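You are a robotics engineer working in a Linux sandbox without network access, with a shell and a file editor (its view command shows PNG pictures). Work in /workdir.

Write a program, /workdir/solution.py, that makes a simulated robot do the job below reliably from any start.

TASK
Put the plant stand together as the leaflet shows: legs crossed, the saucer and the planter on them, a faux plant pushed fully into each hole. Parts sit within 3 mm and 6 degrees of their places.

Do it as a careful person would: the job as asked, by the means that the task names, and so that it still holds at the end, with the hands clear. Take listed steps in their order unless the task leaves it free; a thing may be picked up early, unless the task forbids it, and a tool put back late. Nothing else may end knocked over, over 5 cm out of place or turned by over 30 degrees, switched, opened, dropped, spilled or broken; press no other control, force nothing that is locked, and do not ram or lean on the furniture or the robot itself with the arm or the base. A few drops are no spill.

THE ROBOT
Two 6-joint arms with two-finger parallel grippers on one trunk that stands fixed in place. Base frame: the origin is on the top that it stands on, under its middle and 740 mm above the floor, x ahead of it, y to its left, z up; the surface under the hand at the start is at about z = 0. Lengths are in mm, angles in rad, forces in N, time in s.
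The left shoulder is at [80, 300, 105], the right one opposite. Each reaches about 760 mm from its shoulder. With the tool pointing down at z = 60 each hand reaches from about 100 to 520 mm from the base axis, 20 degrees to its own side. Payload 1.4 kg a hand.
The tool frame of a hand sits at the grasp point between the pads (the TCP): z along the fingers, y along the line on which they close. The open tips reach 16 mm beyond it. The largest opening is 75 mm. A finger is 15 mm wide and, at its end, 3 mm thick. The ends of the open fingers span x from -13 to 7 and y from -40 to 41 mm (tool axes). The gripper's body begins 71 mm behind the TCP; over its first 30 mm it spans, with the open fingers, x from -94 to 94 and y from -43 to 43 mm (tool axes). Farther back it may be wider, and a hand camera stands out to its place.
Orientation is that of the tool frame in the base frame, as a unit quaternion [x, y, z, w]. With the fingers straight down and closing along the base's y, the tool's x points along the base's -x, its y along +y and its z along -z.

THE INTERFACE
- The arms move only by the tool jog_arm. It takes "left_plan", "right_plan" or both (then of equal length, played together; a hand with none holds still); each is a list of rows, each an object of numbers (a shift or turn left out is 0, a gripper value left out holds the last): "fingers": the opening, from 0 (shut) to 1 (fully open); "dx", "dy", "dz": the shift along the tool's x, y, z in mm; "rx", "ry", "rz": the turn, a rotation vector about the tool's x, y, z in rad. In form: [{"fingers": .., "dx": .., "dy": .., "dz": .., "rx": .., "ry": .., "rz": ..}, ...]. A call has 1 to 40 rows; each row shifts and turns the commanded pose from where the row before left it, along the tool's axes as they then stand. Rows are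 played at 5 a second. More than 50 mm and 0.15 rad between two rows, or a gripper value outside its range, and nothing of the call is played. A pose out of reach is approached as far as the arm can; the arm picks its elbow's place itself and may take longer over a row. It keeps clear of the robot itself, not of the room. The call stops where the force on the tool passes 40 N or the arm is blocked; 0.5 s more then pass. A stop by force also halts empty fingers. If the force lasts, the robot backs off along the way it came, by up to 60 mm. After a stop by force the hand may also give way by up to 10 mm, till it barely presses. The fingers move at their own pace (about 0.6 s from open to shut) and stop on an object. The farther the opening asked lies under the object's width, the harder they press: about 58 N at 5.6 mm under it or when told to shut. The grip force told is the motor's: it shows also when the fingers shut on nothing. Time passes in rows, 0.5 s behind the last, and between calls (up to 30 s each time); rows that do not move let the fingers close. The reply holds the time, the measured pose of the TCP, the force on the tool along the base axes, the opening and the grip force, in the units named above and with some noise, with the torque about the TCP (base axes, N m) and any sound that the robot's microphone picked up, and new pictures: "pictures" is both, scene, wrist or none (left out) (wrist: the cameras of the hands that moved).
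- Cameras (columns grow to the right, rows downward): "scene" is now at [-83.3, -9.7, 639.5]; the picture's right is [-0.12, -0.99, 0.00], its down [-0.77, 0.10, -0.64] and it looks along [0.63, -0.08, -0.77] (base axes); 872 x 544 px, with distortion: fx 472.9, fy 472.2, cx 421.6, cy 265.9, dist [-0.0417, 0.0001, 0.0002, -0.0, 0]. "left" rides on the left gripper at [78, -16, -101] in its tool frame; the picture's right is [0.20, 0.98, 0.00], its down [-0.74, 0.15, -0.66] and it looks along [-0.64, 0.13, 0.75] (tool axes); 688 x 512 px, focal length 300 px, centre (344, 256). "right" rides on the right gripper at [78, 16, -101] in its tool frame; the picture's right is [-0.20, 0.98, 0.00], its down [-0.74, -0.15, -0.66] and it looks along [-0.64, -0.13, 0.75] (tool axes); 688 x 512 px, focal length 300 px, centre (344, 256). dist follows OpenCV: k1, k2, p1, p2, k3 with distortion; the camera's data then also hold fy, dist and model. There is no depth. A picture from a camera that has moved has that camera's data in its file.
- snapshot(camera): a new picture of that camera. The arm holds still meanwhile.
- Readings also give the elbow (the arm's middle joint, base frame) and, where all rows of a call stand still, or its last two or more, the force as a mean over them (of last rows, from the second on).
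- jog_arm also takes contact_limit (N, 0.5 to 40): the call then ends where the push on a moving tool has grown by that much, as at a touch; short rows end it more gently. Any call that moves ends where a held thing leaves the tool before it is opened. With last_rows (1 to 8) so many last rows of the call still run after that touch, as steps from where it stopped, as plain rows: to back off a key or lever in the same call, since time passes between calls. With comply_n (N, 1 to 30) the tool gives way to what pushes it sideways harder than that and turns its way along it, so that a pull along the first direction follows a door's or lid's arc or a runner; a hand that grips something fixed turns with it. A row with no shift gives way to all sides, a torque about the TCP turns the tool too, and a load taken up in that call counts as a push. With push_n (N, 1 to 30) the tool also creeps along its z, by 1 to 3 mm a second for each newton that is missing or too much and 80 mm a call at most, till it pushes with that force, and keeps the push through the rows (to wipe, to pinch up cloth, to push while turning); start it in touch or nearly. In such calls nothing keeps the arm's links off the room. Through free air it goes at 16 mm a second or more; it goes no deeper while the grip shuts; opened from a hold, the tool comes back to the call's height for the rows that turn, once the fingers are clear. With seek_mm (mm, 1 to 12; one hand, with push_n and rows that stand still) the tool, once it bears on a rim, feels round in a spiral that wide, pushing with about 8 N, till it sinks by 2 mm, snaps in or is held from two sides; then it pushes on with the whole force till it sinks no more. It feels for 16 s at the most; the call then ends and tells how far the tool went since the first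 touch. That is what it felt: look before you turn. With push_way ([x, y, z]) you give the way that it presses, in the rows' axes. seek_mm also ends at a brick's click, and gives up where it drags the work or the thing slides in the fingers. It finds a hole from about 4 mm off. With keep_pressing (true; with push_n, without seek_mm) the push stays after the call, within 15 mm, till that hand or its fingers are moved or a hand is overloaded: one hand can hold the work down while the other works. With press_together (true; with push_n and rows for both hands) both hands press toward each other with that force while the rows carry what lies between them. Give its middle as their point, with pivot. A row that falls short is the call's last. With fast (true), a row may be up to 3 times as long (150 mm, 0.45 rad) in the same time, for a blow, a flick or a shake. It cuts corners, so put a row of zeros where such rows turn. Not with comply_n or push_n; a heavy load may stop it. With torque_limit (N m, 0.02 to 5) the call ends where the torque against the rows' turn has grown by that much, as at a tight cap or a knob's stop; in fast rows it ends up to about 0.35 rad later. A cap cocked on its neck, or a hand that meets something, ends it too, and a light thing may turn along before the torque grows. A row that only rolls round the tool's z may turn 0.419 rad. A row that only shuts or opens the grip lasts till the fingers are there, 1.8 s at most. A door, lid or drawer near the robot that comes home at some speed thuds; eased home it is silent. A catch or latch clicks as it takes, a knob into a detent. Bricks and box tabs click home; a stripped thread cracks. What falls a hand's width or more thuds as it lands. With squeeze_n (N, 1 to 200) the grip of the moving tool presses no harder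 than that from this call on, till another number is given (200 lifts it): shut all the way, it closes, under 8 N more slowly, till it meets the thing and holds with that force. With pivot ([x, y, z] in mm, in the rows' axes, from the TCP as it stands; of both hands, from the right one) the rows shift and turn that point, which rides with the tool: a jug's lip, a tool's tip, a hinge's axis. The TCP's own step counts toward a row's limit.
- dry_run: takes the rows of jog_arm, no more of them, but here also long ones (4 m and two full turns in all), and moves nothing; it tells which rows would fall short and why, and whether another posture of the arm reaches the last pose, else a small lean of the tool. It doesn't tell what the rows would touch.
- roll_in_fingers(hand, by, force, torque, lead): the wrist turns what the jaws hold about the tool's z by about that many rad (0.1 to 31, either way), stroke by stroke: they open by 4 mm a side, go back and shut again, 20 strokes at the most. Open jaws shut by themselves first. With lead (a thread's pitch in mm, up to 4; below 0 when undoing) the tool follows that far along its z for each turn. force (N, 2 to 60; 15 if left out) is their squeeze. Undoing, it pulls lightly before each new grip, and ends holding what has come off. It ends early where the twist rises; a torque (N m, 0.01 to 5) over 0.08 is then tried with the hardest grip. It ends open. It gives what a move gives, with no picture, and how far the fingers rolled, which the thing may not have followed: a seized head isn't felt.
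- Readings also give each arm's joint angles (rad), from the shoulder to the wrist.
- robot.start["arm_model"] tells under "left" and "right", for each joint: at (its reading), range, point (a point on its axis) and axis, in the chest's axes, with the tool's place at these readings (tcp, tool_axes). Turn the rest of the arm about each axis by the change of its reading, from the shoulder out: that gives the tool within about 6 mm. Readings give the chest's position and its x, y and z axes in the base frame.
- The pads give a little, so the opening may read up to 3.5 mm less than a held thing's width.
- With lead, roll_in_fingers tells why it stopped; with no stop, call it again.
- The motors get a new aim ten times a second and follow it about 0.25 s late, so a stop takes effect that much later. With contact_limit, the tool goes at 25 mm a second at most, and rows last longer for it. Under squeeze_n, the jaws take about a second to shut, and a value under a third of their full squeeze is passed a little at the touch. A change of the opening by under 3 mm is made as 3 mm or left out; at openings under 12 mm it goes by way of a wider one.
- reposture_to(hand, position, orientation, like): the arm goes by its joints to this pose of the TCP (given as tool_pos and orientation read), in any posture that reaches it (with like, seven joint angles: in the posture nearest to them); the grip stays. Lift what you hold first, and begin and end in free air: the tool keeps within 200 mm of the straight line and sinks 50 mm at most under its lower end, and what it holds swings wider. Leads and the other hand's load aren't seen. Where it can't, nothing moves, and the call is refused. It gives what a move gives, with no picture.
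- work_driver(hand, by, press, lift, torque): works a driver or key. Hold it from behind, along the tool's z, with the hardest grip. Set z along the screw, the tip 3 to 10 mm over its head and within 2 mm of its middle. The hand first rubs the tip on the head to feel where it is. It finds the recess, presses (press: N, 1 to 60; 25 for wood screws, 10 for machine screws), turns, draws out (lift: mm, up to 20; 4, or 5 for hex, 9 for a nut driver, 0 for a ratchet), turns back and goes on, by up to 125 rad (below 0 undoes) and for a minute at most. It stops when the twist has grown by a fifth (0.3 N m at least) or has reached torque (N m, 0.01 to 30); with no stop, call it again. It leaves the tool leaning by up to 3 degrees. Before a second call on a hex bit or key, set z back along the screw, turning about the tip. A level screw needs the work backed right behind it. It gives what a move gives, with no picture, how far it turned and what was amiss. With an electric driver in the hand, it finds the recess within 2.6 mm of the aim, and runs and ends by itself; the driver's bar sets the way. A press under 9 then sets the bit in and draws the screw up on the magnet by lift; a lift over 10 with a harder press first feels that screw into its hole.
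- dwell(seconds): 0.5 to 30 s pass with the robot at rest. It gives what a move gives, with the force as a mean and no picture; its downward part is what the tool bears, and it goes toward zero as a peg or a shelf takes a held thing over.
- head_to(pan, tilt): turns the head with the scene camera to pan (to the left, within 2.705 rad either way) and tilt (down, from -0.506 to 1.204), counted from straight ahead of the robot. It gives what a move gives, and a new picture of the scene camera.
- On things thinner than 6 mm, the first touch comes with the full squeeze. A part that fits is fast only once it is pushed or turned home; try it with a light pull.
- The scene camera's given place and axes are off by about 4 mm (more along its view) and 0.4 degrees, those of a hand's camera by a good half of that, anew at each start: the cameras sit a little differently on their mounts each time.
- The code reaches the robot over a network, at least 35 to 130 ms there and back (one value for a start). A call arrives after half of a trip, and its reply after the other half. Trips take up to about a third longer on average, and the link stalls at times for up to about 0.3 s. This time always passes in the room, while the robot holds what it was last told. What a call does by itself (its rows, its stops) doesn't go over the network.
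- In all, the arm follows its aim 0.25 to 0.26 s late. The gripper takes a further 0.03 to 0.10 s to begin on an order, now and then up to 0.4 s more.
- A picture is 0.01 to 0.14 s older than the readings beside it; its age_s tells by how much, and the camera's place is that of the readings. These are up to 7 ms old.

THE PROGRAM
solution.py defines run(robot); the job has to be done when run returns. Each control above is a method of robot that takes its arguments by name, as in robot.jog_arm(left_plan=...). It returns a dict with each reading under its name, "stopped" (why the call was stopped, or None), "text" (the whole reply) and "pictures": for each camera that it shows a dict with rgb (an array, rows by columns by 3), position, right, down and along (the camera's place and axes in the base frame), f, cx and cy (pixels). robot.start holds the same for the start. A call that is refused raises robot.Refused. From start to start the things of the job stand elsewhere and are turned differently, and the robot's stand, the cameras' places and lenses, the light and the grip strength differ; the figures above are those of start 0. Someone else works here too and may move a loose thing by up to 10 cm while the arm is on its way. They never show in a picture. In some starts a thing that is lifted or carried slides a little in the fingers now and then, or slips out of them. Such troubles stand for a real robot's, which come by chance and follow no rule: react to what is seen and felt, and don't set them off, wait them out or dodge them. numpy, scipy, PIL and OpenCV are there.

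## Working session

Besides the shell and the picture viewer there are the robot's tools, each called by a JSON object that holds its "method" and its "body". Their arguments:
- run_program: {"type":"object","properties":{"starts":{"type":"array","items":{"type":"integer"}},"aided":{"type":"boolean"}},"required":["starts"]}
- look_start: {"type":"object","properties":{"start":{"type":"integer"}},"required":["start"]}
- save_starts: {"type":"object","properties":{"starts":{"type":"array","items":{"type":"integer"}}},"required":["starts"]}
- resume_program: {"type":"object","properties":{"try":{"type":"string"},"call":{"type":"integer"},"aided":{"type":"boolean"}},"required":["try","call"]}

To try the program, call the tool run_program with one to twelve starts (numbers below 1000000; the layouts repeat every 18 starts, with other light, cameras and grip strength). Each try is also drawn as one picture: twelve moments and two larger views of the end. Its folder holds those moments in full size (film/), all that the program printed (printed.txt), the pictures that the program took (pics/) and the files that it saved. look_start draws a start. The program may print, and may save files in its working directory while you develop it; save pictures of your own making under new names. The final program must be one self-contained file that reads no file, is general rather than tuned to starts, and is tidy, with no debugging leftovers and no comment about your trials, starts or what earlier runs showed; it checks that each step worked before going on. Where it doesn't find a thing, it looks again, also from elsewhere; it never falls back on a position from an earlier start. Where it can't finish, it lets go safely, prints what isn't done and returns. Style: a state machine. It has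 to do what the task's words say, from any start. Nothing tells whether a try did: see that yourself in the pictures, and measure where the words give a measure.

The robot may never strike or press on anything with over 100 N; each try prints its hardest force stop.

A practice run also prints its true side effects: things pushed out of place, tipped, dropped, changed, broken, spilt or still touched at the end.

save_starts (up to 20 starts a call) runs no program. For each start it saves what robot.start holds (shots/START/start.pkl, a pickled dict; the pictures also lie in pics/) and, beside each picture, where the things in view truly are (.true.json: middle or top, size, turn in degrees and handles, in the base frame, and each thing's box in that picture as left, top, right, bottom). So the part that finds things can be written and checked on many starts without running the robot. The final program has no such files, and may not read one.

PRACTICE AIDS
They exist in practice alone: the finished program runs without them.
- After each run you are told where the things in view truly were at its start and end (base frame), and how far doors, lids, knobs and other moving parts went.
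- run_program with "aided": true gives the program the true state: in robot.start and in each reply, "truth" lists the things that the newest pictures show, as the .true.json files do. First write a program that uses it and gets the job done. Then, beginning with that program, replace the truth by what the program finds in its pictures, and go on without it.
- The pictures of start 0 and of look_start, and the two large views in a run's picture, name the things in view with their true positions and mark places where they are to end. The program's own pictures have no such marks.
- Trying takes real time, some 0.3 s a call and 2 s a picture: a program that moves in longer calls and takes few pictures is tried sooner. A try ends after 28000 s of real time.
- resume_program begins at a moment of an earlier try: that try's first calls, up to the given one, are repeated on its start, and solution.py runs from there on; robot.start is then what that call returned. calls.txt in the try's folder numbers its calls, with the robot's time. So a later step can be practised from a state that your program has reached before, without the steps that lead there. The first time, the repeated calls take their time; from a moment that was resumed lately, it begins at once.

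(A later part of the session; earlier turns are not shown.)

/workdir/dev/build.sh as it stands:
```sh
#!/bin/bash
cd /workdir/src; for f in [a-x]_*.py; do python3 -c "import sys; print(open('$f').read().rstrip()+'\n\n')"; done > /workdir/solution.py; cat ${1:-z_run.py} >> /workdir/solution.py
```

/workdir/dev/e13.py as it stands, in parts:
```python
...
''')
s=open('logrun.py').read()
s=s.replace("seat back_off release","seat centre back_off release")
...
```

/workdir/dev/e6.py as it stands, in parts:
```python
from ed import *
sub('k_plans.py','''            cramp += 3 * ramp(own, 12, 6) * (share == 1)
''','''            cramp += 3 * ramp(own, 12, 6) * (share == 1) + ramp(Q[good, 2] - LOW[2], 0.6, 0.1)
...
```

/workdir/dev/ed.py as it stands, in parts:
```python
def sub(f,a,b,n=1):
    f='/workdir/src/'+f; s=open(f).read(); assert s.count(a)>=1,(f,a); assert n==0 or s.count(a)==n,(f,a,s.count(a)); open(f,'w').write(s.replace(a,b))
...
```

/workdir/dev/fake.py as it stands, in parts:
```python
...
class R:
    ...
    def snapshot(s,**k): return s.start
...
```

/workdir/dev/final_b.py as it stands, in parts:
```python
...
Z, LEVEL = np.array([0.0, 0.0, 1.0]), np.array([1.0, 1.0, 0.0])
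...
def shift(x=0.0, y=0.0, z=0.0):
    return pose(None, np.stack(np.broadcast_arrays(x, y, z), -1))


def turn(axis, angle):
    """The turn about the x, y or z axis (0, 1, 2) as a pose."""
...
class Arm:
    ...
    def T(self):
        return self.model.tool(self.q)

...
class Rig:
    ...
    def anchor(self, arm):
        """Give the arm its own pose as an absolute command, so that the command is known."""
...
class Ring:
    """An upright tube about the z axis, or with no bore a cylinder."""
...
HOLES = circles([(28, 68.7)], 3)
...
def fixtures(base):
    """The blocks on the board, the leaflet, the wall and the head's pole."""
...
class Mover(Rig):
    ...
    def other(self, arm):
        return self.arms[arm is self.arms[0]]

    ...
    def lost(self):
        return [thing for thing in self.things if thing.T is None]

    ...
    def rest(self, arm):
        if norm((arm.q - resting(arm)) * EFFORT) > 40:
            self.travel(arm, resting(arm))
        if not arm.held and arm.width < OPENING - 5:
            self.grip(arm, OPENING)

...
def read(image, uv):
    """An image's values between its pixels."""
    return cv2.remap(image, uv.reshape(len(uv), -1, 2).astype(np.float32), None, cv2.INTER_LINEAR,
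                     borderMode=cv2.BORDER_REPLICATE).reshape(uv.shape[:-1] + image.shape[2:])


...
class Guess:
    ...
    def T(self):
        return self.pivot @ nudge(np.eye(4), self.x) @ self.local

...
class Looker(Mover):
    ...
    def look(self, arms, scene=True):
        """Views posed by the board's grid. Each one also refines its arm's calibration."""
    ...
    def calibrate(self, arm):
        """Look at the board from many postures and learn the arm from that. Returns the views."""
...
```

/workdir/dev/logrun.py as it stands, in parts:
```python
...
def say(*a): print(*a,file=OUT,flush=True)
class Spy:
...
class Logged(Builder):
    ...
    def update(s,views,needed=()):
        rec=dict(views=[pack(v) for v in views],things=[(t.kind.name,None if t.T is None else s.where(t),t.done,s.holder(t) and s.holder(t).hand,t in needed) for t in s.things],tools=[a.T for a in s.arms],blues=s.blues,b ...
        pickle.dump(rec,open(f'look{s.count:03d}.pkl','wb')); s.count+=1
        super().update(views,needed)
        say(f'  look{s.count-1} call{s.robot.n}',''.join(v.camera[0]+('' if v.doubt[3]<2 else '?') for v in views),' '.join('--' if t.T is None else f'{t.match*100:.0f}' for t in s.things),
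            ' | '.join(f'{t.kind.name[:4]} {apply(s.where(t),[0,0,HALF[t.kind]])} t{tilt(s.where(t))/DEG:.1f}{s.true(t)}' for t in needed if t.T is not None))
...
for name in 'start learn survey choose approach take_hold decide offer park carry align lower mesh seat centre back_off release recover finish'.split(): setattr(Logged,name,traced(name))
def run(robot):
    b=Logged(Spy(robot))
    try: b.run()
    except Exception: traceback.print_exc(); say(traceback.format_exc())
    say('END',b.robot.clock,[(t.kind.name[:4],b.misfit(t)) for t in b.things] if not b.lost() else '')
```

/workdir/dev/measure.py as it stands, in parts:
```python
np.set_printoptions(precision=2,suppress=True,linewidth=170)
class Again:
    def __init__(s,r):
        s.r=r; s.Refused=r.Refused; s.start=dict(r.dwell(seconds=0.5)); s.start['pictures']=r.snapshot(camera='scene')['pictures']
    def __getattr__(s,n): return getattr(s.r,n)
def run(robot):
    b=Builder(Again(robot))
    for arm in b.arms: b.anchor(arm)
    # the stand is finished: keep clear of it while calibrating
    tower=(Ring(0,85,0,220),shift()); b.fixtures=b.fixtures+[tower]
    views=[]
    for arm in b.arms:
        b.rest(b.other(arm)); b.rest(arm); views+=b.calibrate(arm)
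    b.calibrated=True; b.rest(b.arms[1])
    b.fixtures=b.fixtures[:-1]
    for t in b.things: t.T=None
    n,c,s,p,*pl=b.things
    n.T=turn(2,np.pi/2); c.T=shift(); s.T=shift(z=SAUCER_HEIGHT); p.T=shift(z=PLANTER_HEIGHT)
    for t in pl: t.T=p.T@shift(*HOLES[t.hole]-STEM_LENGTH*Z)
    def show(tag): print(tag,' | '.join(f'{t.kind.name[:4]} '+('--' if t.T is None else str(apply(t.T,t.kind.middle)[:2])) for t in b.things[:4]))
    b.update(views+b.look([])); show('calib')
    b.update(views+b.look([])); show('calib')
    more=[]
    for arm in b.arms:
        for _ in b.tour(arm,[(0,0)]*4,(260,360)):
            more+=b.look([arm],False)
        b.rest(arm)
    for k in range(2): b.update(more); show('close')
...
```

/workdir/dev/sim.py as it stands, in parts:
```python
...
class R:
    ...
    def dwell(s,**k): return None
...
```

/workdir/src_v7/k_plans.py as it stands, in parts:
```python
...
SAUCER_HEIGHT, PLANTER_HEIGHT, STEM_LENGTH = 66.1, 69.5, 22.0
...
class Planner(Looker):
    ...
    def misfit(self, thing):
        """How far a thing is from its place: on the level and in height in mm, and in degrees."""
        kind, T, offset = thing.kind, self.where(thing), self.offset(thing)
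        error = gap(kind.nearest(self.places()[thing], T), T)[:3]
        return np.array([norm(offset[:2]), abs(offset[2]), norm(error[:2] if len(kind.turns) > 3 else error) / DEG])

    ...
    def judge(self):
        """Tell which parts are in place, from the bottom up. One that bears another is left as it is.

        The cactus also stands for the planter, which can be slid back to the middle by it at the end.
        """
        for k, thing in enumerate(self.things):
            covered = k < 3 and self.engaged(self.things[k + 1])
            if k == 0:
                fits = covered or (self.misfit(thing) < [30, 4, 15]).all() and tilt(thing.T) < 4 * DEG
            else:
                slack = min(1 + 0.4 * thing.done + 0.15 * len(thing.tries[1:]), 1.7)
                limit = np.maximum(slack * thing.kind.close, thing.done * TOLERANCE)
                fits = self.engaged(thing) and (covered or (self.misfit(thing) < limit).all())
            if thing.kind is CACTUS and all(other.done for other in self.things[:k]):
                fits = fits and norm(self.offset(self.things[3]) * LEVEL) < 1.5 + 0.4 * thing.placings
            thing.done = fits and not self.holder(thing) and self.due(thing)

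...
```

```bash
cd /workdir/dev; python - <<'EOF'
from ed import *
sub('k_plans.py','* LEVEL) < 1.5 + 0.4 * thing.placings','* LEVEL) < 1.1 + 0.4 * thing.placings')
s=open('logrun.py').read()
s=s[:s.index('def run(robot):')]+'''
class Again:
    def __init__(s,r):
        s.r=r; s.Refused=r.Refused; s.start=dict(r.dwell(seconds=0.5)); s.start['pictures']=r.snapshot(camera='scene')['pictures']
    def __getattr__(s,n): return getattr(s.r,n)
class Seeded(Logged):
    def start(b):
        for arm in b.arms: b.anchor(arm)
        b.fixtures=b.fixtures+[(Ring(0,85,0,220),shift())]
        views=[]
        for arm in b.arms:
            b.rest(b.other(arm)); b.rest(arm); views+=b.calibrate(arm)
        b.calibrated=True; b.rest(b.arms[1])
        b.fixtures=b.fixtures[:-1]
        n,c,s,p,*pl=b.things
        n.T=turn(2,np.pi/2); c.T=shift(); s.T=shift(z=SAUCER_HEIGHT); p.T=shift(z=PLANTER_HEIGHT)
        for t in pl: t.T=p.T@shift(*HOLES[t.hole]-STEM_LENGTH*Z)
        views+=b.look([])
        for t in b.things: t.done=True; t.placings=1
        b.update(views); b.update(views)
        return b.choose
def run(robot):
    b=Seeded(Spy(Again(robot)))
    b.run()
    say('END',b.robot.clock,[(t.kind.name[:4],b.misfit(t)) for t in b.things] if not b.lost() else '')
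'''
open('recentre.py','w').write(s)
EOF
diff -r ../src ../src_v7; ./build.sh ../dev/recentre.py
```

```text
diff -r ../src/k_plans.py ../src_v7/k_plans.py
54c54
<                 fits = fits and norm(self.offset(self.things[3]) * LEVEL) < 1.1 + 0.4 * thing.placings
---
>                 fits = fits and norm(self.offset(self.things[3]) * LEVEL) < 1.5 + 0.4 * thing.placings
```

{"method": "resume_program", "body": {"try": "036_start111", "call": 323}}

```text
start 111: the program ran to its end; ended at 828 s after 78 calls; force stops 0; side effects: none; picture: runs/039_start111/film.png
truly, at the start (base frame, mm): crossing leg frame middle [428.0, -97.0, 69.0], turned 0.0 degrees; gilt saucer middle [261.0, 337.0, 14.0], turned 4.0 degrees; white planter middle [445.0, 398.0, 47.0], turned 51.0 degrees; faux cactus middle [470.0, -56.0, 21.0], turned 130.0 degrees; faux succulent middle [216.0, -229.0, 29.0], turned -108.0 degrees; faux succulent middle [196.0, -125.0, 29.0], turned -53.0 degrees; notched leg frame middle [368.0, 103.0, 69.0], turned -90.0 degrees; planter project board middle [368.0, 103.0, 15.0], turned -90.0 degrees; plant stand leaflet middle [638.0, 362.0, 133.0], turned -90.0 degrees
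truly, at the end (base frame, mm): crossing leg frame middle [368.0, 103.0, 69.0], turned 0.0 degrees; gilt saucer middle [367.0, 103.0, 80.0], turned 11.0 degrees; white planter middle [368.0, 103.0, 117.0], turned 28.0 degrees; faux cactus middle [396.0, 102.0, 171.0], turned 168.0 degrees; faux succulent middle [353.0, 79.0, 151.0], turned -25.0 degrees; faux succulent middle [354.0, 128.0, 151.0], turned -45.0 degrees; notched leg frame middle [368.0, 103.0, 69.0], turned -90.0 degrees; planter project board middle [368.0, 103.0, 15.0], turned -90.0 degrees; plant stand leaflet middle [638.0, 362.0, 133.0], turned -90.0 degrees
The plant stand is put together.
```

```bash
cd /workdir/runs; cut -c1-220 039_start111/log.txt
```

```text
  look0 call38 llllllllrrrrrrrrs 94 92 83 79 84 86 85 
  look1 call38 llllllllrrrrrrrrs 94 92 83 79 84 85 85 
choose 754s call38
approach 754s call38 cact l w75.0 
  look2 call42 ls 0 0 0 65 41 58 68 cact [ 26.5   0.3 163.9] t0.3
  look3 call45 ls 0 0 0 49 74 73 75 cact [ 25.9  -0.4 164. ] t0.6
  settle [-0.2 -0.2  0.5 -1.6  2.6  4.8] 2 [-0.2  0.1 -0.2  0.1 -0.7  2.2]
  settle [-0.5 -0.2 -0.2 -2.   0.9  0.8] 3 [-0.3 -0.2 -0.1 -0.6  0.3  0.1]
take_hold 780s call51 cact l w48.0 
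seat 790s call53 cact l w28.2 [1.1 1.1 0.9]
  press 12 [ 0.1  0.1 -0.1 -0.4  0.  -0.2]
  look4 call59 lrs 83 74 58 72 83 75 72 cact [ 25.6   0.2 165. ] t1.5 | plan [ -3.1   0.2 110.5] t0.7
  offset [ 2.  -0.2]
centre 798s call59 cact l w28.2 
  shove [ 2.  -0.2] lean39 0.9:0.0 1.2:0.2 1.4:0.3 1.7:0.5 1.9:0.4 2.2:2.6 0.0:3.2 [ 3.1 -1.1  1.9] [-0.4 -0.6  0.2]
  look5 call68 lrs 72 77 59 73 82 73 75 cact [ 27.8  -0.6 167.1] t1.9 | plan [ -1.   -0.3 110.7] t0.1
  offset [-0.3  0.8]
release 807s call68 cact l w28.2 [1.5 1.9 1.9]
  look6 call73 lrs 73 75 58 78 75 82 78 cact [ 27.5  -0.3 164.8] t0.2 | plan [ -0.8   0.2 110.9] t0.4
  offset [-0.4  0.8]
choose 816s call73 cact l w41.2 [1.3 0.4 0.2]
finish 816s call73 cact l w41.2 
END 828.2 [('notc', array([1.1, 0.3, 0.3])), ('cros', array([0.6, 0.2, 0.2])), ('sauc', array([1.9, 0.3, 0.7])), ('plan', array([0.9, 0.4, 0.9])), ('succ', array([0.6, 0.1, 0.5])), ('succ', array([1.6, 0.9, 0.5])), ('cac
```

```bash
cd /workdir/dev; ./build.sh; cp ../solution.py final_c.py; rm -rf ../src_v8; cp -r ../src ../src_v8; diff ../solution.py final_b.py; tail -3 ../solution.py
```

```text
1638c1638
<                 fits = fits and norm(self.offset(self.things[3]) * LEVEL) < 1.1 + 0.4 * thing.placings
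---
>                 fits = fits and norm(self.offset(self.things[3]) * LEVEL) < 1.5 + 0.4 * thing.placings

def run(robot):
    Builder(robot).run()
```

{"method": "run_program", "body": {"starts": [120,121,122,123,124,125,126,127,128,129]}}

```text
start 120: the program ran to its end; ended at 1485 s after 671 calls; force stops 23, the hardest at 56 N; side effects: none; picture: runs/040_start120/film.png
truly, at the start (base frame, mm): crossing leg frame middle [428.0, -97.0, 69.0], turned 0.0 degrees; gilt saucer middle [259.0, 291.0, 14.0], turned 15.0 degrees; white planter middle [448.0, 335.0, 47.0], turned 113.0 degrees; faux cactus middle [404.0, -35.0, 21.0], turned -121.0 degrees; faux succulent middle [271.0, -267.0, 29.0], turned 58.0 degrees; faux succulent middle [119.0, -106.0, 29.0], turned 144.0 degrees; notched leg frame middle [368.0, 103.0, 69.0], turned -90.0 degrees; planter project board middle [368.0, 103.0, 15.0], turned -90.0 degrees; plant stand leaflet middle [650.0, 356.0, 133.0], turned -90.0 degrees
truly, at the end (base frame, mm): crossing leg frame middle [368.0, 102.0, 69.0], turned 0.0 degrees; gilt saucer middle [367.0, 103.0, 80.0], turned -42.0 degrees; white planter middle [367.0, 103.0, 117.0], turned 29.0 degrees; faux cactus middle [723.0, 111.0, 15.0], turned -172.0 degrees; faux succulent middle [352.0, 79.0, 151.0], turned 171.0 degrees; faux succulent middle [353.0, 127.0, 151.0], turned -144.0 degrees; notched leg frame middle [368.0, 102.0, 69.0], turned -90.0 degrees; planter project board middle [368.0, 103.0, 15.0], turned -90.0 degrees; plant stand leaflet middle [650.0, 356.0, 133.0], turned -90.0 degrees
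manded pose is now the measured one
park: the left arm was stopped: stopped in row 6 (left hand): the force on the tool passed its limit at 48 N (the readings are from after the stop); the commanded pose is now the measured one
park: the left arm was stopped: stopped in row 6 (left hand): the force on the tool passed its limit at 48 N (the readings are from after the stop); the commanded pose is now the measured one
park: the left arm was stopped: stopped in row 6 (left hand): the force on the tool passed its limit at 48 N (the readings are from after the stop); the commanded pose is now the measured one
park: the left arm was stopped: stopped in row 6 (left hand): the force on the tool passed its limit at 47 N (the readings are from after the stop); the commanded pose is now the measured one
park: the left arm was stopped: stopped in row 7 (left hand): the force on the tool passed its limit at 52 N (the readings are from after the stop); the commanded pose is now the measured one
park: the left arm was stopped: stopped in row 6 (left hand): the force on the tool passed its limit at 47 N (the readings are from after the stop); the commanded pose is now the measured one
park: the left arm was stopped: stopped in row 6 (left hand): the force on the tool passed its limit at 49 N (the readings are from after the stop); the commanded pose is now the measured one
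park: the left arm was stopped: stopped in row 7 (left hand): the force on the tool passed its limit at 52 N (the readings are from after the stop); the commanded pose is now the measured one
park: the left arm was stopped: stopped in row 7 (left hand): the force on the tool passed its limit at 49 N (the readings are from after the stop); the commanded pose is now the measured one
park: the left arm was stopped: stopped in row 7 (left hand): the force on the tool passed its limit at 49 N (the readings are from after the stop); the commanded pose is now the measured one
park: the left arm was stopped: stopped in row 8 (left hand): the force on the tool passed its limit at 49 N (the readings are from after the stop); the commanded pose is now the measured one
park: the left arm was stopped: stopped in row 7 (left hand): the force on the tool passed its limit at 48 N (the readings are from after the stop); the commanded pose is now the measured one
recover: the left arm was stopped: stopped in row 10 (left hand): the held thing left the tool; the commanded pose is now the measured one
Not in place: cactus

start 121: the program ran to its end; ended at 733 s after 363 calls; force stops 0; side effects: none; picture: runs/040_start121/film.png
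truly, at the start (base frame, mm): crossing leg frame middle [428.0, -97.0, 69.0], turned 0.0 degrees; gilt saucer middle [289.0, 354.0, 14.0], turned 75.0 degrees; white planter middle [433.0, 331.0, 47.0], turned 89.0 degrees; faux cactus middle [307.0, 108.0, 21.0], turned -16.0 degrees; faux succulent middle [144.0, -159.0, 29.0], turned -74.0 degrees; faux succulent middle [110.0, -73.0, 29.0], turned -101.0 degrees; notched leg frame middle [368.0, 103.0, 69.0], turned -90.0 degrees; planter project board middle [368.0, 103.0, 15.0], turned -90.0 degrees; plant stand leaflet middle [642.0, 348.0, 133.0], turned -91.0 degrees
truly, at the end (base frame, mm): crossing leg frame middle [368.0, 104.0, 69.0], turned 0.0 degrees; gilt saucer middle [367.0, 103.0, 80.0], turned 22.0 degrees; white planter middle [368.0, 103.0, 117.0], turned 31.0 degrees; faux cactus middle [396.0, 104.0, 171.0], turned 3.0 degrees; faux succulent middle [354.0, 128.0, 151.0], turned -4.0 degrees; faux succulent middle [355.0, 79.0, 151.0], turned 175.0 degrees; notched leg frame middle [368.0, 104.0, 69.0], turned -90.0 degrees; planter project board middle [368.0, 103.0, 15.0], turned -90.0 degrees; plant stand leaflet middle [642.0, 348.0, 133.0], turned -91.0 degrees
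The plant stand is put together.

start 122: the program ran to its end; ended at 731 s after 368 calls; force stops 0; side effects: none; picture: runs/040_start122/film.png
truly, at the start (base frame, mm): crossing leg frame middle [428.0, -97.0, 69.0], turned 0.0 degrees; gilt saucer middle [271.0, 289.0, 14.0], turned -109.0 degrees; white planter middle [448.0, 359.0, 47.0], turned -118.0 degrees; faux cactus middle [417.0, 15.0, 21.0], turned 120.0 degrees; faux succulent middle [255.0, -285.0, 29.0], turned 53.0 degrees; faux succulent middle [178.0, -167.0, 29.0], turned -23.0 degrees; notched leg frame middle [368.0, 103.0, 69.0], turned -90.0 degrees; planter project board middle [368.0, 103.0, 15.0], turned -90.0 degrees; plant stand leaflet middle [646.0, 402.0, 133.0], turned -91.0 degrees
truly, at the end (base frame, mm): crossing leg frame middle [368.0, 104.0, 69.0], turned 0.0 degrees; gilt saucer middle [368.0, 104.0, 80.0], turned -162.0 degrees; white planter middle [368.0, 105.0, 117.0], turned 149.0 degrees; faux cactus middle [397.0, 105.0, 171.0], turned 30.0 degrees; faux succulent middle [354.0, 80.0, 151.0], turned 165.0 degrees; faux succulent middle [355.0, 129.0, 151.0], turned 4.0 degrees; notched leg frame middle [368.0, 104.0, 69.0], turned -90.0 degrees; planter project board middle [368.0, 103.0, 15.0], turned -90.0 degrees; plant stand leaflet middle [646.0, 402.0, 133.0], turned -91.0 degrees
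The plant stand is put together.

start 123: the program ran to its end; ended at 688 s after 340 calls; force stops 0; side effects: none; picture: runs/040_start123/film.png
truly, at the start (base frame, mm): crossing leg frame middle [428.0, -147.0, 69.0], turned 0.0 degrees; gilt saucer middle [244.0, 238.0, 14.0], turned -96.0 degrees; white planter middle [439.0, 305.0, 47.0], turned 135.0 degrees; faux cactus middle [463.0, 37.0, 21.0], turned 125.0 degrees; faux succulent middle [154.0, -156.0, 29.0], turned -64.0 degrees; faux succulent middle [227.0, -253.0, 29.0], turned -180.0 degrees; plant stand leaflet middle [641.0, 280.0, 133.0], turned -91.0 degrees; notched leg frame middle [368.0, 53.0, 69.0], turned -90.0 degrees; planter project board middle [368.0, 53.0, 15.0], turned -90.0 degrees
truly, at the end (base frame, mm): crossing leg frame middle [368.0, 53.0, 69.0], turned 0.0 degrees; gilt saucer middle [367.0, 53.0, 80.0], turned -42.0 degrees; white planter middle [368.0, 53.0, 117.0], turned 149.0 degrees; faux cactus middle [396.0, 52.0, 171.0], turned 19.0 degrees; faux succulent middle [354.0, 77.0, 151.0], turned -5.0 degrees; faux succulent middle [353.0, 29.0, 151.0], turned -90.0 degrees; notched leg frame middle [368.0, 53.0, 69.0], turned -90.0 degrees; plant stand leaflet middle [641.0, 280.0, 133.0], turned -91.0 degrees; planter project board middle [368.0, 53.0, 15.0], turned -90.0 degrees
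The plant stand is put together.

start 124: the program ran to its end; ended at 855 s after 438 calls; force stops 0; side effects: none; picture: runs/040_start124/film.png
truly, at the start (base frame, mm): crossing leg frame middle [428.0, -97.0, 69.0], turned 0.0 degrees; gilt saucer middle [280.0, 332.0, 14.0], turned -119.0 degrees; white planter middle [446.0, 391.0, 47.0], turned -105.0 degrees; faux cactus middle [284.0, 78.0, 21.0], turned 48.0 degrees; faux succulent middle [208.0, -84.0, 29.0], turned -144.0 degrees; faux succulent middle [231.0, -181.0, 35.0], turned 25.0 degrees; notched leg frame middle [368.0, 103.0, 69.0], turned -90.0 degrees; plant stand leaflet middle [636.0, 349.0, 133.0], turned -90.0 degrees; planter project board middle [368.0, 103.0, 15.0], turned -90.0 degrees
truly, at the end (base frame, mm): crossing leg frame middle [369.0, 103.0, 69.0], turned 0.0 degrees; gilt saucer middle [367.0, 103.0, 80.0], turned 167.0 degrees; white planter middle [367.0, 102.0, 117.0], turned 149.0 degrees; faux cactus middle [395.0, 102.0, 171.0], turned 139.0 degrees; faux succulent middle [354.0, 127.0, 151.0], turned -120.0 degrees; faux succulent middle [352.0, 78.0, 151.0], turned 82.0 degrees; notched leg frame middle [368.0, 103.0, 69.0], turned -90.0 degrees; planter project board middle [368.0, 103.0, 15.0], turned -90.0 degrees; plant stand leaflet middle [636.0, 349.0, 133.0], turned -90.0 degrees
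take_hold: the left arm was stopped: stopped in row 9 (left hand): the held thing left the tool; the commanded pose is now the measured one
The plant stand is put together.

start 125: the program ran to its end; ended at 881 s after 465 calls; force stops 0; side effects: none; picture: runs/040_start125/film.png
truly, at the start (base frame, mm): crossing leg frame middle [428.0, -97.0, 69.0], turned 0.0 degrees; gilt saucer middle [308.0, 318.0, 14.0], turned -175.0 degrees; white planter middle [448.0, 318.0, 47.0], turned -90.0 degrees; faux cactus middle [429.0, 110.0, 21.0], turned 146.0 degrees; faux succulent middle [135.0, -107.0, 29.0], turned -140.0 degrees; faux succulent middle [179.0, -216.0, 29.0], turned -75.0 degrees; notched leg frame middle [368.0, 103.0, 69.0], turned -90.0 degrees; plant stand leaflet middle [641.0, 324.0, 133.0], turned -93.0 degrees; planter project board middle [368.0, 103.0, 15.0], turned -90.0 degrees
truly, at the end (base frame, mm): crossing leg frame middle [368.0, 104.0, 69.0], turned 0.0 degrees; gilt saucer middle [369.0, 104.0, 80.0], turned 114.0 degrees; white planter middle [369.0, 105.0, 117.0], turned -88.0 degrees; faux cactus middle [397.0, 105.0, 171.0], turned 59.0 degrees; faux succulent middle [356.0, 80.0, 151.0], turned 159.0 degrees; faux succulent middle [354.0, 128.0, 151.0], turned -46.0 degrees; notched leg frame middle [368.0, 103.0, 69.0], turned -90.0 degrees; planter project board middle [368.0, 103.0, 15.0], turned -90.0 degrees; plant stand leaflet middle [641.0, 324.0, 133.0], turned -93.0 degrees
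The plant stand is put together.

start 126: the program ran to its end; ended at 937 s after 450 calls; force stops 0; side effects: none; picture: runs/040_start126/film.png
truly, at the start (base frame, mm): crossing leg frame middle [428.0, -197.0, 69.0], turned 0.0 degrees; gilt saucer middle [266.0, 264.0, 14.0], turned 158.0 degrees; white planter middle [435.0, 290.0, 47.0], turned 170.0 degrees; faux cactus middle [436.0, 11.0, 21.0], turned 13.0 degrees; faux succulent middle [256.0, -356.0, 29.0], turned 55.0 degrees; faux succulent middle [124.0, -200.0, 29.0], turned 85.0 degrees; plant stand leaflet middle [638.0, 262.0, 133.0], turned -90.0 degrees; notched leg frame middle [368.0, 3.0, 69.0], turned -90.0 degrees; planter project board middle [368.0, 3.0, 15.0], turned -90.0 degrees
truly, at the end (base frame, mm): crossing leg frame middle [369.0, 2.0, 69.0], turned 0.0 degrees; gilt saucer middle [368.0, 1.0, 80.0], turned 113.0 degrees; white planter middle [368.0, 1.0, 117.0], turned 151.0 degrees; faux cactus middle [396.0, 2.0, 171.0], turned -174.0 degrees; faux succulent middle [354.0, -23.0, 151.0], turned -161.0 degrees; faux succulent middle [353.0, 25.0, 151.0], turned 145.0 degrees; notched leg frame middle [368.0, 2.0, 69.0], turned -90.0 degrees; plant stand leaflet middle [638.0, 262.0, 133.0], turned -90.0 degrees; planter project board middle [368.0, 3.0, 15.0], turned -90.0 degrees
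park: the right arm was stopped: stopped in row 7 (right hand): the held thing left the tool; the commanded pose is now the measured one
take_hold: the right arm was stopped: stopped in row 8 (right hand): the held thing left the tool; the commanded pose is now the measured one
The plant stand is put together.

start 127: the program ran to its end; ended at 782 s after 374 calls; force stops 0; side effects: none; picture: runs/040_start127/film.png
truly, at the start (base frame, mm): crossing leg frame middle [428.0, -97.0, 69.0], turned 0.0 degrees; gilt saucer middle [243.0, 322.0, 14.0], turned 142.0 degrees; white planter middle [452.0, 365.0, 47.0], turned 66.0 degrees; faux cactus middle [506.0, -32.0, 21.0], turned -53.0 degrees; faux succulent middle [103.0, -88.0, 29.0], turned -120.0 degrees; faux succulent middle [157.0, -196.0, 29.0], turned 52.0 degrees; notched leg frame middle [368.0, 103.0, 69.0], turned -90.0 degrees; planter project board middle [368.0, 103.0, 15.0], turned -90.0 degrees; plant stand leaflet middle [647.0, 370.0, 133.0], turned -90.0 degrees
truly, at the end (base frame, mm): crossing leg frame middle [368.0, 103.0, 69.0], turned 0.0 degrees; gilt saucer middle [367.0, 104.0, 80.0], turned 41.0 degrees; white planter middle [369.0, 104.0, 117.0], turned 32.0 degrees; faux cactus middle [397.0, 105.0, 171.0], turned 175.0 degrees; faux succulent middle [355.0, 79.0, 151.0], turned 156.0 degrees; faux succulent middle [354.0, 127.0, 151.0], turned 110.0 degrees; notched leg frame middle [368.0, 104.0, 69.0], turned -90.0 degrees; planter project board middle [368.0, 103.0, 15.0], turned -90.0 degrees; plant stand leaflet middle [647.0, 370.0, 133.0], turned -90.0 degrees
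carry: the left arm was stopped: stopped in row 8 (left hand): the held thing left the tool; the commanded pose is now the measured one
The plant stand is put together.

start 128: the program ran to its end; ended at 811 s after 414 calls; force stops 0; side effects: none; picture: runs/040_start128/film.png
truly, at the start (base frame, mm): crossing leg frame middle [428.0, -97.0, 69.0], turned 0.0 degrees; gilt saucer middle [253.0, 346.0, 14.0], turned 144.0 degrees; white planter middle [434.0, 372.0, 47.0], turned -95.0 degrees; faux cactus middle [455.0, 140.0, 21.0], turned 173.0 degrees; faux succulent middle [276.0, -281.0, 29.0], turned 11.0 degrees; faux succulent middle [166.0, -133.0, 29.0], turned -34.0 degrees; notched leg frame middle [368.0, 103.0, 69.0], turned -90.0 degrees; plant stand leaflet middle [638.0, 355.0, 133.0], turned -90.0 degrees; planter project board middle [368.0, 103.0, 15.0], turned -90.0 degrees
truly, at the end (base frame, mm): crossing leg frame middle [368.0, 102.0, 69.0], turned 0.0 degrees; gilt saucer middle [370.0, 103.0, 80.0], turned 169.0 degrees; white planter middle [369.0, 103.0, 117.0], turned -90.0 degrees; faux cactus middle [396.0, 102.0, 171.0], turned 25.0 degrees; faux succulent middle [354.0, 79.0, 151.0], turned 120.0 degrees; faux succulent middle [355.0, 127.0, 151.0], turned -13.0 degrees; notched leg frame middle [368.0, 102.0, 69.0], turned -90.0 degrees; planter project board middle [368.0, 103.0, 15.0], turned -90.0 degrees; plant stand leaflet middle [638.0, 355.0, 133.0], turned -90.0 degrees
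approach: the hand does not get to the crossing leg frame
The plant stand is put together.

start 129: the program ran to its end; ended at 901 s after 427 calls; force stops 0; side effects: none; picture: runs/040_start129/film.png
truly, at the start (base frame, mm): crossing leg frame middle [428.0, -97.0, 69.0], turned 0.0 degrees; gilt saucer middle [261.0, 337.0, 14.0], turned 4.0 degrees; white planter middle [445.0, 398.0, 47.0], turned 51.0 degrees; faux cactus middle [470.0, -56.0, 21.0], turned 130.0 degrees; faux succulent middle [216.0, -229.0, 29.0], turned -108.0 degrees; faux succulent middle [196.0, -125.0, 29.0], turned -53.0 degrees; notched leg frame middle [368.0, 103.0, 69.0], turned -90.0 degrees; planter project board middle [368.0, 103.0, 15.0], turned -90.0 degrees; plant stand leaflet middle [638.0, 362.0, 133.0], turned -90.0 degrees
truly, at the end (base frame, mm): crossing leg frame middle [368.0, 103.0, 69.0], turned 0.0 degrees; gilt saucer middle [368.0, 102.0, 80.0], turned -133.0 degrees; white planter middle [369.0, 103.0, 117.0], turned 30.0 degrees; faux cactus middle [397.0, 103.0, 171.0], turned 29.0 degrees; faux succulent middle [354.0, 79.0, 151.0], turned -19.0 degrees; faux succulent middle [355.0, 127.0, 151.0], turned 18.0 degrees; notched leg frame middle [368.0, 103.0, 69.0], turned -90.0 degrees; planter project board middle [368.0, 103.0, 15.0], turned -90.0 degrees; plant stand leaflet middle [638.0, 362.0, 133.0], turned -90.0 degrees
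approach: the succulent is not where it was
The plant stand is put together.
```

```bash
cd /workdir/runs/040_start120; cut -c1-170 printed.txt; ls film; awk '{print}' calls.txt | sed -n '290,460p' | tr '\n' ';' | sed 's/ s / /g; s/jog_arm/j/g'; echo; ls pics | grep png | tail -90 | tr '\n' ' '
```

```text
carry: the cactus does not get to its place as it is held
park: the left arm was stopped: stopped in row 7 (left hand): the force on the tool passed its limit at 49 N (the readings are from after the stop); the commanded pose is
park: the left arm was stopped: stopped in row 7 (left hand): the force on the tool passed its limit at 56 N (the readings are from after the stop); the commanded pose is
park: the left arm was stopped: stopped in row 6 (left hand): the force on the tool passed its limit at 56 N (the readings are from after the stop); the commanded pose is
park: the left arm was stopped: stopped in row 7 (left hand): the force on the tool passed its limit at 49 N (the readings are from after the stop); the commanded pose is
park: the left arm was stopped: stopped in row 6 (left hand): the force on the tool passed its limit at 51 N (the readings are from after the stop); the commanded pose is
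park: the left arm was stopped: stopped in row 6 (left hand): the force on the tool passed its limit at 54 N (the readings are from after the stop); the commanded pose is
park: the left arm was stopped: stopped in row 6 (left hand): the force on the tool passed its limit at 52 N (the readings are from after the stop); the commanded pose is
park: the left arm was stopped: stopped in row 7 (left hand): the force on the tool passed its limit at 50 N (the readings are from after the stop); the commanded pose is
park: the left arm was stopped: stopped in row 6 (left hand): the force on the tool passed its limit at 52 N (the readings are from after the stop); the commanded pose is
park: the left arm was stopped: stopped in row 6 (left hand): the force on the tool passed its limit at 51 N (the readings are from after the stop); the commanded pose is
park: the left arm was stopped: stopped in row 6 (left hand): the force on the tool passed its limit at 48 N (the readings are from after the stop); the commanded pose is
park: the left arm was stopped: stopped in row 6 (left hand): the force on the tool passed its limit at 48 N (the readings are from after the stop); the commanded pose is
park: the left arm was stopped: stopped in row 6 (left hand): the force on the tool passed its limit at 48 N (the readings are from after the stop); the commanded pose is
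park: the left arm was stopped: stopped in row 6 (left hand): the force on the tool passed its limit at 48 N (the readings are from after the stop); the commanded pose is
park: the left arm was stopped: stopped in row 6 (left hand): the force on the tool passed its limit at 47 N (the readings are from after the stop); the commanded pose is
park: the left arm was stopped: stopped in row 7 (left hand): the force on the tool passed its limit at 52 N (the readings are from after the stop); the commanded pose is
park: the left arm was stopped: stopped in row 6 (left hand): the force on the tool passed its limit at 47 N (the readings are from after the stop); the commanded pose is
park: the left arm was stopped: stopped in row 6 (left hand): the force on the tool passed its limit at 49 N (the readings are from after the stop); the commanded pose is
park: the left arm was stopped: stopped in row 7 (left hand): the force on the tool passed its limit at 52 N (the readings are from after the stop); the commanded pose is
park: the left arm was stopped: stopped in row 7 (left hand): the force on the tool passed its limit at 49 N (the readings are from after the stop); the commanded pose is
park: the left arm was stopped: stopped in row 7 (left hand): the force on the tool passed its limit at 49 N (the readings are from after the stop); the commanded pose is
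park: the left arm was stopped: stopped in row 8 (left hand): the force on the tool passed its limit at 49 N (the readings are from after the stop); the commanded pose is
park: the left arm was stopped: stopped in row 7 (left hand): the force on the tool passed its limit at 48 N (the readings are from after the stop); the commanded pose is
recover: the left arm was stopped: stopped in row 10 (left hand): the held thing left the tool; the commanded pose is now the measured one
Not in place: cactus
00_0s.png
01_237s.png
02_429s.png
03_627s.png
04_721s.png
05_849s.png
06_936s.png
07_997s.png
08_1057s.png
09_1207s.png
10_1365s.png
11_1485s.png
290 560.1 j;291 562.6 j;292 563.4 j;293 563.5 snapshot;294 568.2 j;295 570.6 j;296 572.9 j;297 578.1 j;298 578.8 j;299 578.9 snapshot;300 581.7 j;301 582.4 j;302 582.5 snapshot;303 584.2 j;304 585.6 j;305 586.9 j;306 588.3 j;307 590.5 j;308 591.9 j;309 593.2 j;310 594.6 j;311 595.9 j;312 597.3 j;313 600.9 j;314 603.4 j;315 604.2 j;316 604.2 snapshot;317 607.2 j;318 615.5 j;319 622.2 j;320 623.0 j;321 623.1 snapshot;322 625.9 j;323 626.7 j;324 626.8 snapshot;325 629.0 j;326 629.7 j;327 629.8 snapshot;328 633.0 j;329 635.7 j;330 637.5 j;331 639.2 j;332 641.0 j;333 642.0 j;334 644.7 j;335 645.5 j;336 645.6 snapshot;337 647.3 j;338 648.3 j;339 649.2 j;340 650.2 j;341 651.1 j;342 652.1 j;343 653.0 j;344 654.2 j;345 654.9 j;346 655.0 snapshot;347 658.2 j;348 660.3 j;349 662.9 j;350 663.6 j;351 663.7 snapshot;352 669.8 j;353 672.1 j;354 674.5 j;355 683.1 j;356 683.9 j;357 684.0 snapshot;358 686.6 j;359 687.3 j;360 687.4 snapshot;361 689.2 j;362 690.2 j;363 691.1 j;364 693.7 j;365 695.0 j;366 698.6 j;367 701.4 j;368 702.1 j;369 702.2 snapshot;370 711.7 j;371 715.0 j;372 720.3 j;373 721.0 j;374 721.1 snapshot;375 723.6 dwell;376 726.7 j;377 729.5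 j;378 730.3 j;379 730.4 snapshot;380 735.6 j;381 748.7 j;382 754.1 j;383 755.9 j;384 757.5 dwell;385 760.8 j;386 761.6 reposture_to;387 762.3 j;388 762.4 snapshot;389 768.7 j;390 770.5 j;391 772.1 dwell;392 775.4 j;393 776.2 reposture_to;394 776.9 j;395 777.0 snapshot;396 783.1 j;397 784.8 j;398 786.4 dwell;399 789.7 j;400 790.5 reposture_to;401 791.2 j;402 791.3 snapshot;403 797.4 j;404 799.2 j;405 800.7 dwell;406 804.1 j;407 804.9 reposture_to;408 805.6 j;409 805.7 snapshot;410 811.8 j;411 813.5 j;412 815.0 dwell;413 818.4 j;414 819.1 reposture_to;415 819.9 j;416 820.0 snapshot;417 826.4 j;418 828.1 j;419 829.7 dwell;420 833.0 j;421 833.8 reposture_to;422 834.5 j;423 834.6 snapshot;424 841.0 j;425 842.6 j;426 844.2 dwell;427 847.6 j;428 848.3 reposture_to;429 849.1 j;430 849.1 snapshot;431 855.3 j;432 857.1 j;433 858.6 dwell;434 862.0 j;435 862.8 reposture_to;436 863.5 j;437 863.6 snapshot;438 869.7 j;439 871.4 j;440 873.0 dwell;441 876.4 j;442 877.1 reposture_to;443 877.9 j;444 877.9 snapshot;445 884.3 j;446 886.4 j;447 887.9 dwell;448 891.5 j;449 892.2 reposture_to;450 893.0 j;451 893.0 snapshot;452 899.3 j;453 901.0 j;454 902.5 dwell;455 905.9 j;456 906.7 reposture_to;457 907.4 j;458 907.5 snapshot;459 913.7 j;460 915.5 j;
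473_scene.png 479_left.png 480_scene.png 486_left.png 487_scene.png 493_left.png 494_scene.png 500_left.png 501_scene.png 507_left.png 508_scene.png 514_left.png 515_scene.png 521_left.png 522_scene.png 528_left.png 529_scene.png 535_left.png 536_scene.png 542_left.png 543_scene.png 549_left.png 550_scene.png 556_left.png 557_scene.png 568_left.png 570_left.png 572_left.png 573_scene.png 576_right.png 578_right.png 580_right.png 581_scene.png 583_scene.png 585_left.png 587_left.png 589_left.png 590_scene.png 592_left.png 594_left.png 596_left.png 598_left.png 601_right.png 603_right.png 605_right.png 606_scene.png 608_right.png 610_right.png 612_right.png 614_right.png 616_right.png 618_scene.png 620_left.png 622_left.png 624_left.png 625_scene.png 627_left.png 629_left.png 631_left.png 633_left.png 635_left.png 638_right.png 640_right.png 642_right.png 643_scene.png 645_right.png 647_right.png 649_right.png 652_right.png 654_right.png 656_scene.png 658_left.png 660_left.png 662_left.png 663_scene.png 665_left.png 667_left.png 669_left.png 671_left.png 673_left.png 676_right.png 678_right.png 680_right.png 681_scene.png 683_right.png 685_right.png 687_right.png 689_right.png 691_right.png 693_scene.png 
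```

View /workdir/runs/040_start120/film.png

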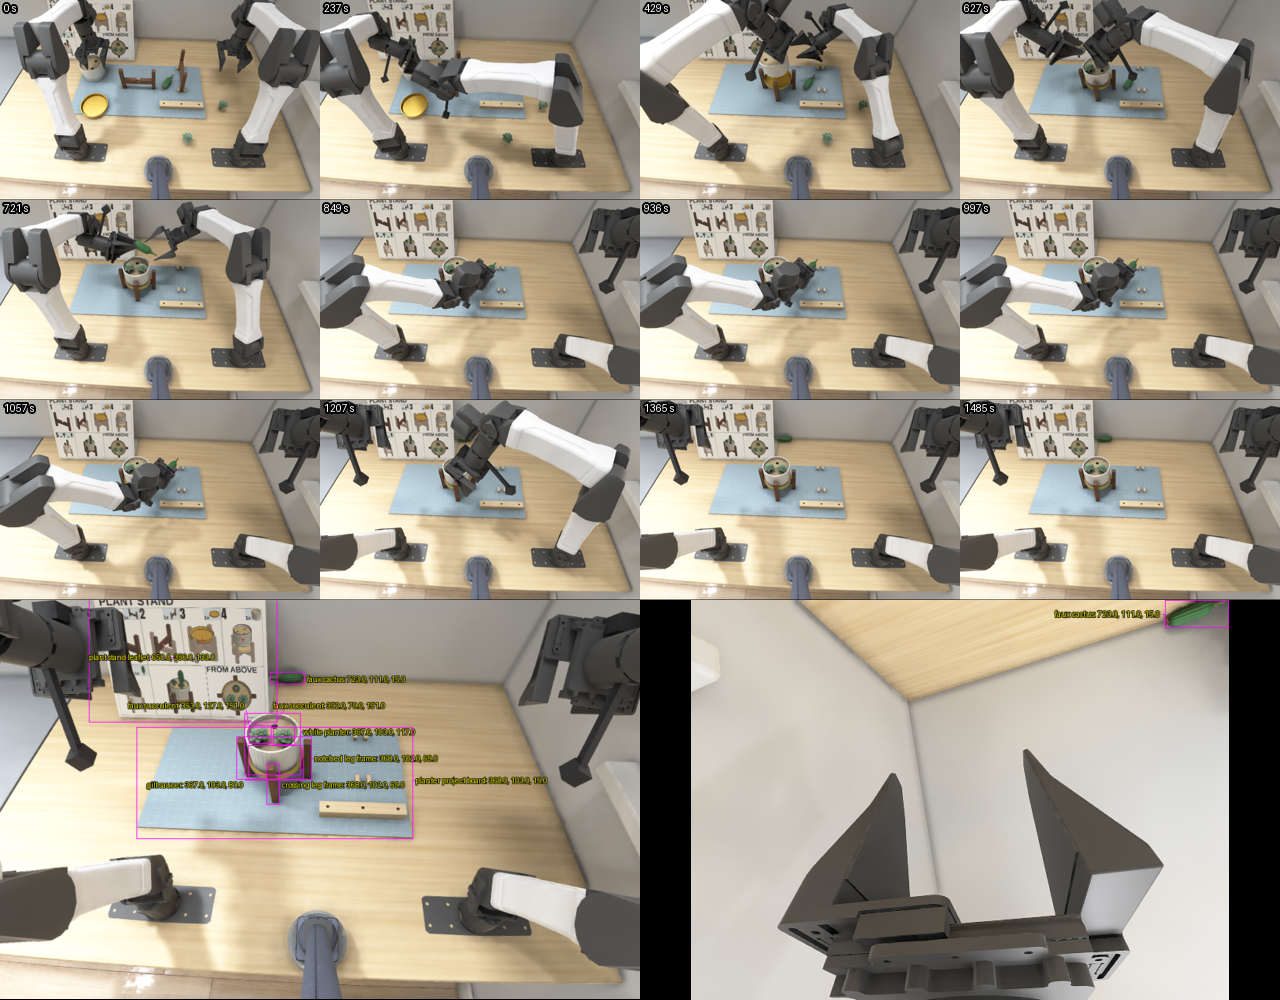

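```bash
cd /workdir; cat src/g_paths.py
```

```text
# ---------------------------------------------------------------- paths

EFFORT = np.array([450.0, 400, 350, 200, 150, 90])
MARGIN = 14.0
PLINTH = Ring(0, 60, -105, 150)
ROUND_POLE = Ring(0, 62, 120, 700)
UNKNOWN = (box((-330, 200), (-500, 420), (-50, 150)), shift())


def line(A, B, pitch=8.0):
    """Poses along the straight way from A to B."""
    x = gap(A, B)
    count = int(max(norm(x[3:]), 150 * norm(x[:3])) / pitch) + 1
    return np.array([nudge(A, x * (k + 1) / count) for k in range(count)])


def raised(T, height):
    return shift(z=height) @ T


def resting(arm):
    """The posture with the arm raised and drawn back, out of the way."""
    return np.array([0.1 * SIDE[arm.hand], -0.45, -0.1, -0.25, 0, 0])


class Mover(Rig):
    """Moves the arms clear of everything that is known."""

    def __init__(self, robot, base, reply):
        super().__init__(robot, base, reply)
        self.fixtures = fixtures(base)
        self.things = [Thing(NOTCHED), Thing(CROSSING), Thing(SAUCER), Thing(PLANTER),
                       Thing(SUCCULENT, 1), Thing(SUCCULENT, 2), Thing(CACTUS, 0)]
        self.random = np.random.default_rng(0)

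    def other(self, arm):
        return self.arms[arm is self.arms[0]]

    def holder(self, thing):
        return next((arm for arm in self.arms if arm.held is thing), None)

    def where(self, thing):
        arm = self.holder(thing)
        return arm.T @ thing.T if arm else thing.T

    def lost(self):
        return [thing for thing in self.things if thing.T is None]

    def parts(self, ignore=(), layout=()):
        """The solids of the things: where they are, or where a dict has them instead."""
        return [body for thing in self.things if thing not in ignore and thing.T is not None
                for body in thing.kind.at(layout[thing] if thing in layout else self.where(thing))]

    def obstacles(self, arm, ignore=(), layout=()):
        """All that an arm must keep clear of. While a thing is lost, that is all the room it might take.

        Where the other arm is to be ignored, it counts as resting.
        """
        other = self.other(arm)
        robot = [(LIMBS[0][1], arm.model.root), (PLINTH, other.model.root), (ROUND_POLE, self.base @ shift(10))]
        return (GROUND + self.fixtures + robot + [UNKNOWN] * bool(self.lost()) + self.parts((arm.held, *ignore), layout)
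                + arm_bodies(other, resting(other) if other in ignore else None))

    def clearance(self, arm, Q, bodies, width=None, load=None):
        """How near the arm, with the points of a load on its tool, comes to anything in each posture."""
        if not 0 < len(Q) <= 80:
            batches = [Q[k:k + 80] for k in range(0, len(Q), 80)]
            return np.concatenate([[]] + [self.clearance(arm, batch, bodies, width, load) for batch in batches])
        frames = arm.model.frames(Q)
        skin = hand_skin(arm.hand, arm.width if width is None else width)
        hand = apply(frames[6], skin if load is None else np.r_[skin, load])
        limbs = np.concatenate([apply(frames[i], P) for i, P in LIMB_SKINS], 1)
        upper_arm = [(solid, shift()) for i, solid in LIMBS if i == 1]
        return np.min([distance(bodies, hand).min(1), distance(bodies, limbs).min(1),
                       distance(upper_arm, apply(inv(frames[1]) @ frames[6], skin[::3]), 45.0).min(1) - 20], 0)

    def room(self, arm, Q, bodies):
        """The clearance of the arm as it is now, with what it holds."""
        load = apply(arm.held.T, arm.held.kind.skin) if arm.held else None
        return self.clearance(arm, Q, bodies, load=load)

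    def corners(self, arm, goal):
        """Postures straight above both ends of the way to a goal, a little over the higher one."""
        ends = arm.model.tool(np.array([arm.q, goal]))
        rises = ends[:, 2, 3].max() - ends[:, 2, 3]
        return arm.model.solve(np.concatenate([raised(ends, rises + more) for more in (3, 15, 40)]))

    def detours(self, arm, goal, count):
        """Random postures above and beside the direct way to a goal."""
        normal = lambda size: self.random.normal(0, size, count)
        share = self.random.uniform(-0.3, 1.3, (count, 1)).clip(0, 1)
        T = arm.model.tool(arm.q + share * (goal - arm.q))
        loose = arm.held is None or arm.held.kind not in (PLANTER, SAUCER)
        offset = shift(normal(70), normal(70), abs(normal(110)))
        return arm.model.solve(offset @ pose(None, T[:, :3, 3]) @ turn(2, normal(0.4)) @ pose(T[:, :3, :3])
                               @ turn(1, normal(0.5 if loose else 0.1)))

    def route(self, arm, goal):
        """Postures that lead to a goal posture: a lazily checked roadmap."""
        bodies = self.obstacles(arm)
        ends = self.room(arm, np.array([arm.q, goal]), bodies)
        for count in (0, 150, 600, 2000):
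            via = self.detours(arm, goal, count) if count else self.corners(arm, goal)
            via = via[joint_room(via) > 0.03]
            via = via[self.room(arm, via, bodies) > MARGIN][:max(count // 10, 6)]
            nodes = np.r_[[arm.q, goal], via]
            lengths, checked = norm((nodes[:, None] - nodes) * EFFORT) + 40, set()
            for _ in range(250):
                way, previous = [1], dijkstra(lengths, indices=0, return_predecessors=True)[1]
                while way[0] > 0:
                    way.insert(0, previous[way[0]])
                if way[0] < 0:
                    break
                for i, j in zip(way, way[1:]):
                    if (i, j) not in checked:
                        Q = np.linspace(nodes[i], nodes[j], int(lengths[i, j] / 12))
                        needed = np.min([end - 1.5 + norm((Q - q) * EFFORT) / 8 for end, q in zip(ends, nodes)], 0)
                        if (self.room(arm, Q, bodies) < np.minimum(needed, MARGIN)).any():
                            lengths[i, j] = lengths[j, i] = np.inf
                            break
                        checked.add((i, j))
                else:
                    return nodes[way[1:]]
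        raise Trouble(f'no free way for the {arm.hand} arm')

    def travel(self, arm, goal):
        if np.isnan(goal).any():
            raise Trouble(f'the {arm.hand} arm does not reach there')
        self.follow(arm, self.route(arm, goal), 25 if arm.held else 35)

    def glide(self, arm, goal, pace=12, free=True):
        """Move the tool straight to a pose."""
        Q = arm.model.solve(line(arm.T, goal))
        if joint_room(Q).min() < -0.03:
            raise Trouble(f'the {arm.hand} arm cannot go straight there')
        self.follow(arm, Q.clip(LOW, HIGH), pace, free)

    def skim(self, arm, goal):
        """Carry a thing low over the table toward a tool pose at the stand, as far as that way is free."""
        load = apply(arm.held.T, arm.held.kind.skin)
        poses = line(arm.T, raised(goal, apply(arm.T, load)[:, 2].min() - apply(goal, load)[:, 2].min()))
        Q = arm.model.solve(poses)
        free = (joint_room(Q) > 0.1) & (norm(apply(poses, load)[..., :2]).min(1) > 105)
        free[free] = self.room(arm, Q[free], self.obstacles(arm)) > MARGIN
        if free[:3].all():
            self.follow(arm, Q[np.minimum.accumulate(free)], 20)

    def lift(self, arm, height):
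        """Raise the tool: straight up as far as the joints allow, then by the shoulder."""
        Q = arm.model.solve(line(arm.T, raised(arm.T, height)))
        Q = np.r_[[arm.q], Q[np.minimum.accumulate(joint_room(Q)) > 0.02]]
        left = arm.T[2, 3] + height - arm.model.tool(Q[-1])[2, 3]
        self.follow(arm, [*Q, arm.swung(Q[-1], np.zeros(3), left)], 12, not arm.adrift)

    def back_away(self, arm, height, way):
        """Raise the tool. As long as something is above it, first draw it back: by a given way or a better one."""
        bodies, lengths = self.obstacles(arm, (self.other(arm),))[len(GROUND):], np.arange(10, 61, 10)[:, None]
        for _ in range(3):
            outward = unit(arm.T[:3, 3] * LEVEL)
            ways = unit(np.array([Z, way, way + Z, outward + 0.3 * Z, outward + 0.03 * Z, -arm.T[:3, 2]]))
            Q = arm.model.solve(pose(None, (ways[:, None] * lengths).reshape(-1, 3)) @ arm.T)
            rooms, reached = np.full(len(Q), -30.0), joint_room(Q) > 0
            rooms[reached] = self.room(arm, Q[reached], bodies)
            rooms, reached = rooms.reshape(len(ways), -1), reached.reshape(len(ways), -1)
            best = np.argmax(rooms.clip(None, 8).sum(1) - np.arange(len(ways)) - 100 * (ways[:, 2] < 0))
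            if not best or not reached[best].all() or (rooms[0, reached[0]] < 3).sum() < 2:
                break
            self.glide(arm, shift(*60 * ways[best]) @ arm.T, 8, False)
            height = max(height - 60 * ways[best, 2], 0)
        self.lift(arm, height)

    def rest(self, arm):
        if norm((arm.q - resting(arm)) * EFFORT) > 40:
            self.travel(arm, resting(arm))
        if not arm.held and arm.width < OPENING - 5:
            self.grip(arm, OPENING)

    def viewpoint(self, arm, points, span, elevation, score, subject=None, avoid=()):
        """Go where the hand's camera sees some points of a subject well. Tells whether there is such a place."""
        uniform = lambda *limits: self.random.uniform(*limits, 4000)
        around, high, far = uniform(-np.pi, np.pi), uniform(*elevation) * DEG, uniform(*span)
        camera = (shift(*points.mean(0)) @ turn(2, around) @ turn(1, high - np.pi / 2) @ shift(z=far) @ DOWN
                  @ turn(2, uniform(-np.pi, np.pi)) @ turn(0, -uniform(0.1, 0.4)) @ turn(1, uniform(-0.2, 0.2)))
        Q = arm.model.solve(camera @ inv(arm.model.mount), 3)
        cost = norm((Q - arm.q) * EFFORT) / 400 + far / 100 + score(camera)
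        order, free = np.argsort(cost), []
        order = order[joint_room(Q[order]) > 0.08]
        bodies = self.obstacles(arm) + list(avoid)
        while len(order) and len(free) < 20:
            batch, order = order[:40], order[40:]
            free += list(batch[self.room(arm, Q[batch], bodies) > MARGIN + 8])
        screens = self.fixtures + self.parts([subject]) + arm_bodies(self.other(arm)) + list(avoid)
        for k in free:
            fingers = [body for body in arm_bodies(arm, Q[k]) if body[0] is not CAMERA_CASE]
            cost[k] += 8 * hidden(screens + fingers, camera[k, :3, 3], points).mean()
        if free:
            self.travel(arm, Q[min(free, key=cost.item)])
        return bool(free)
```

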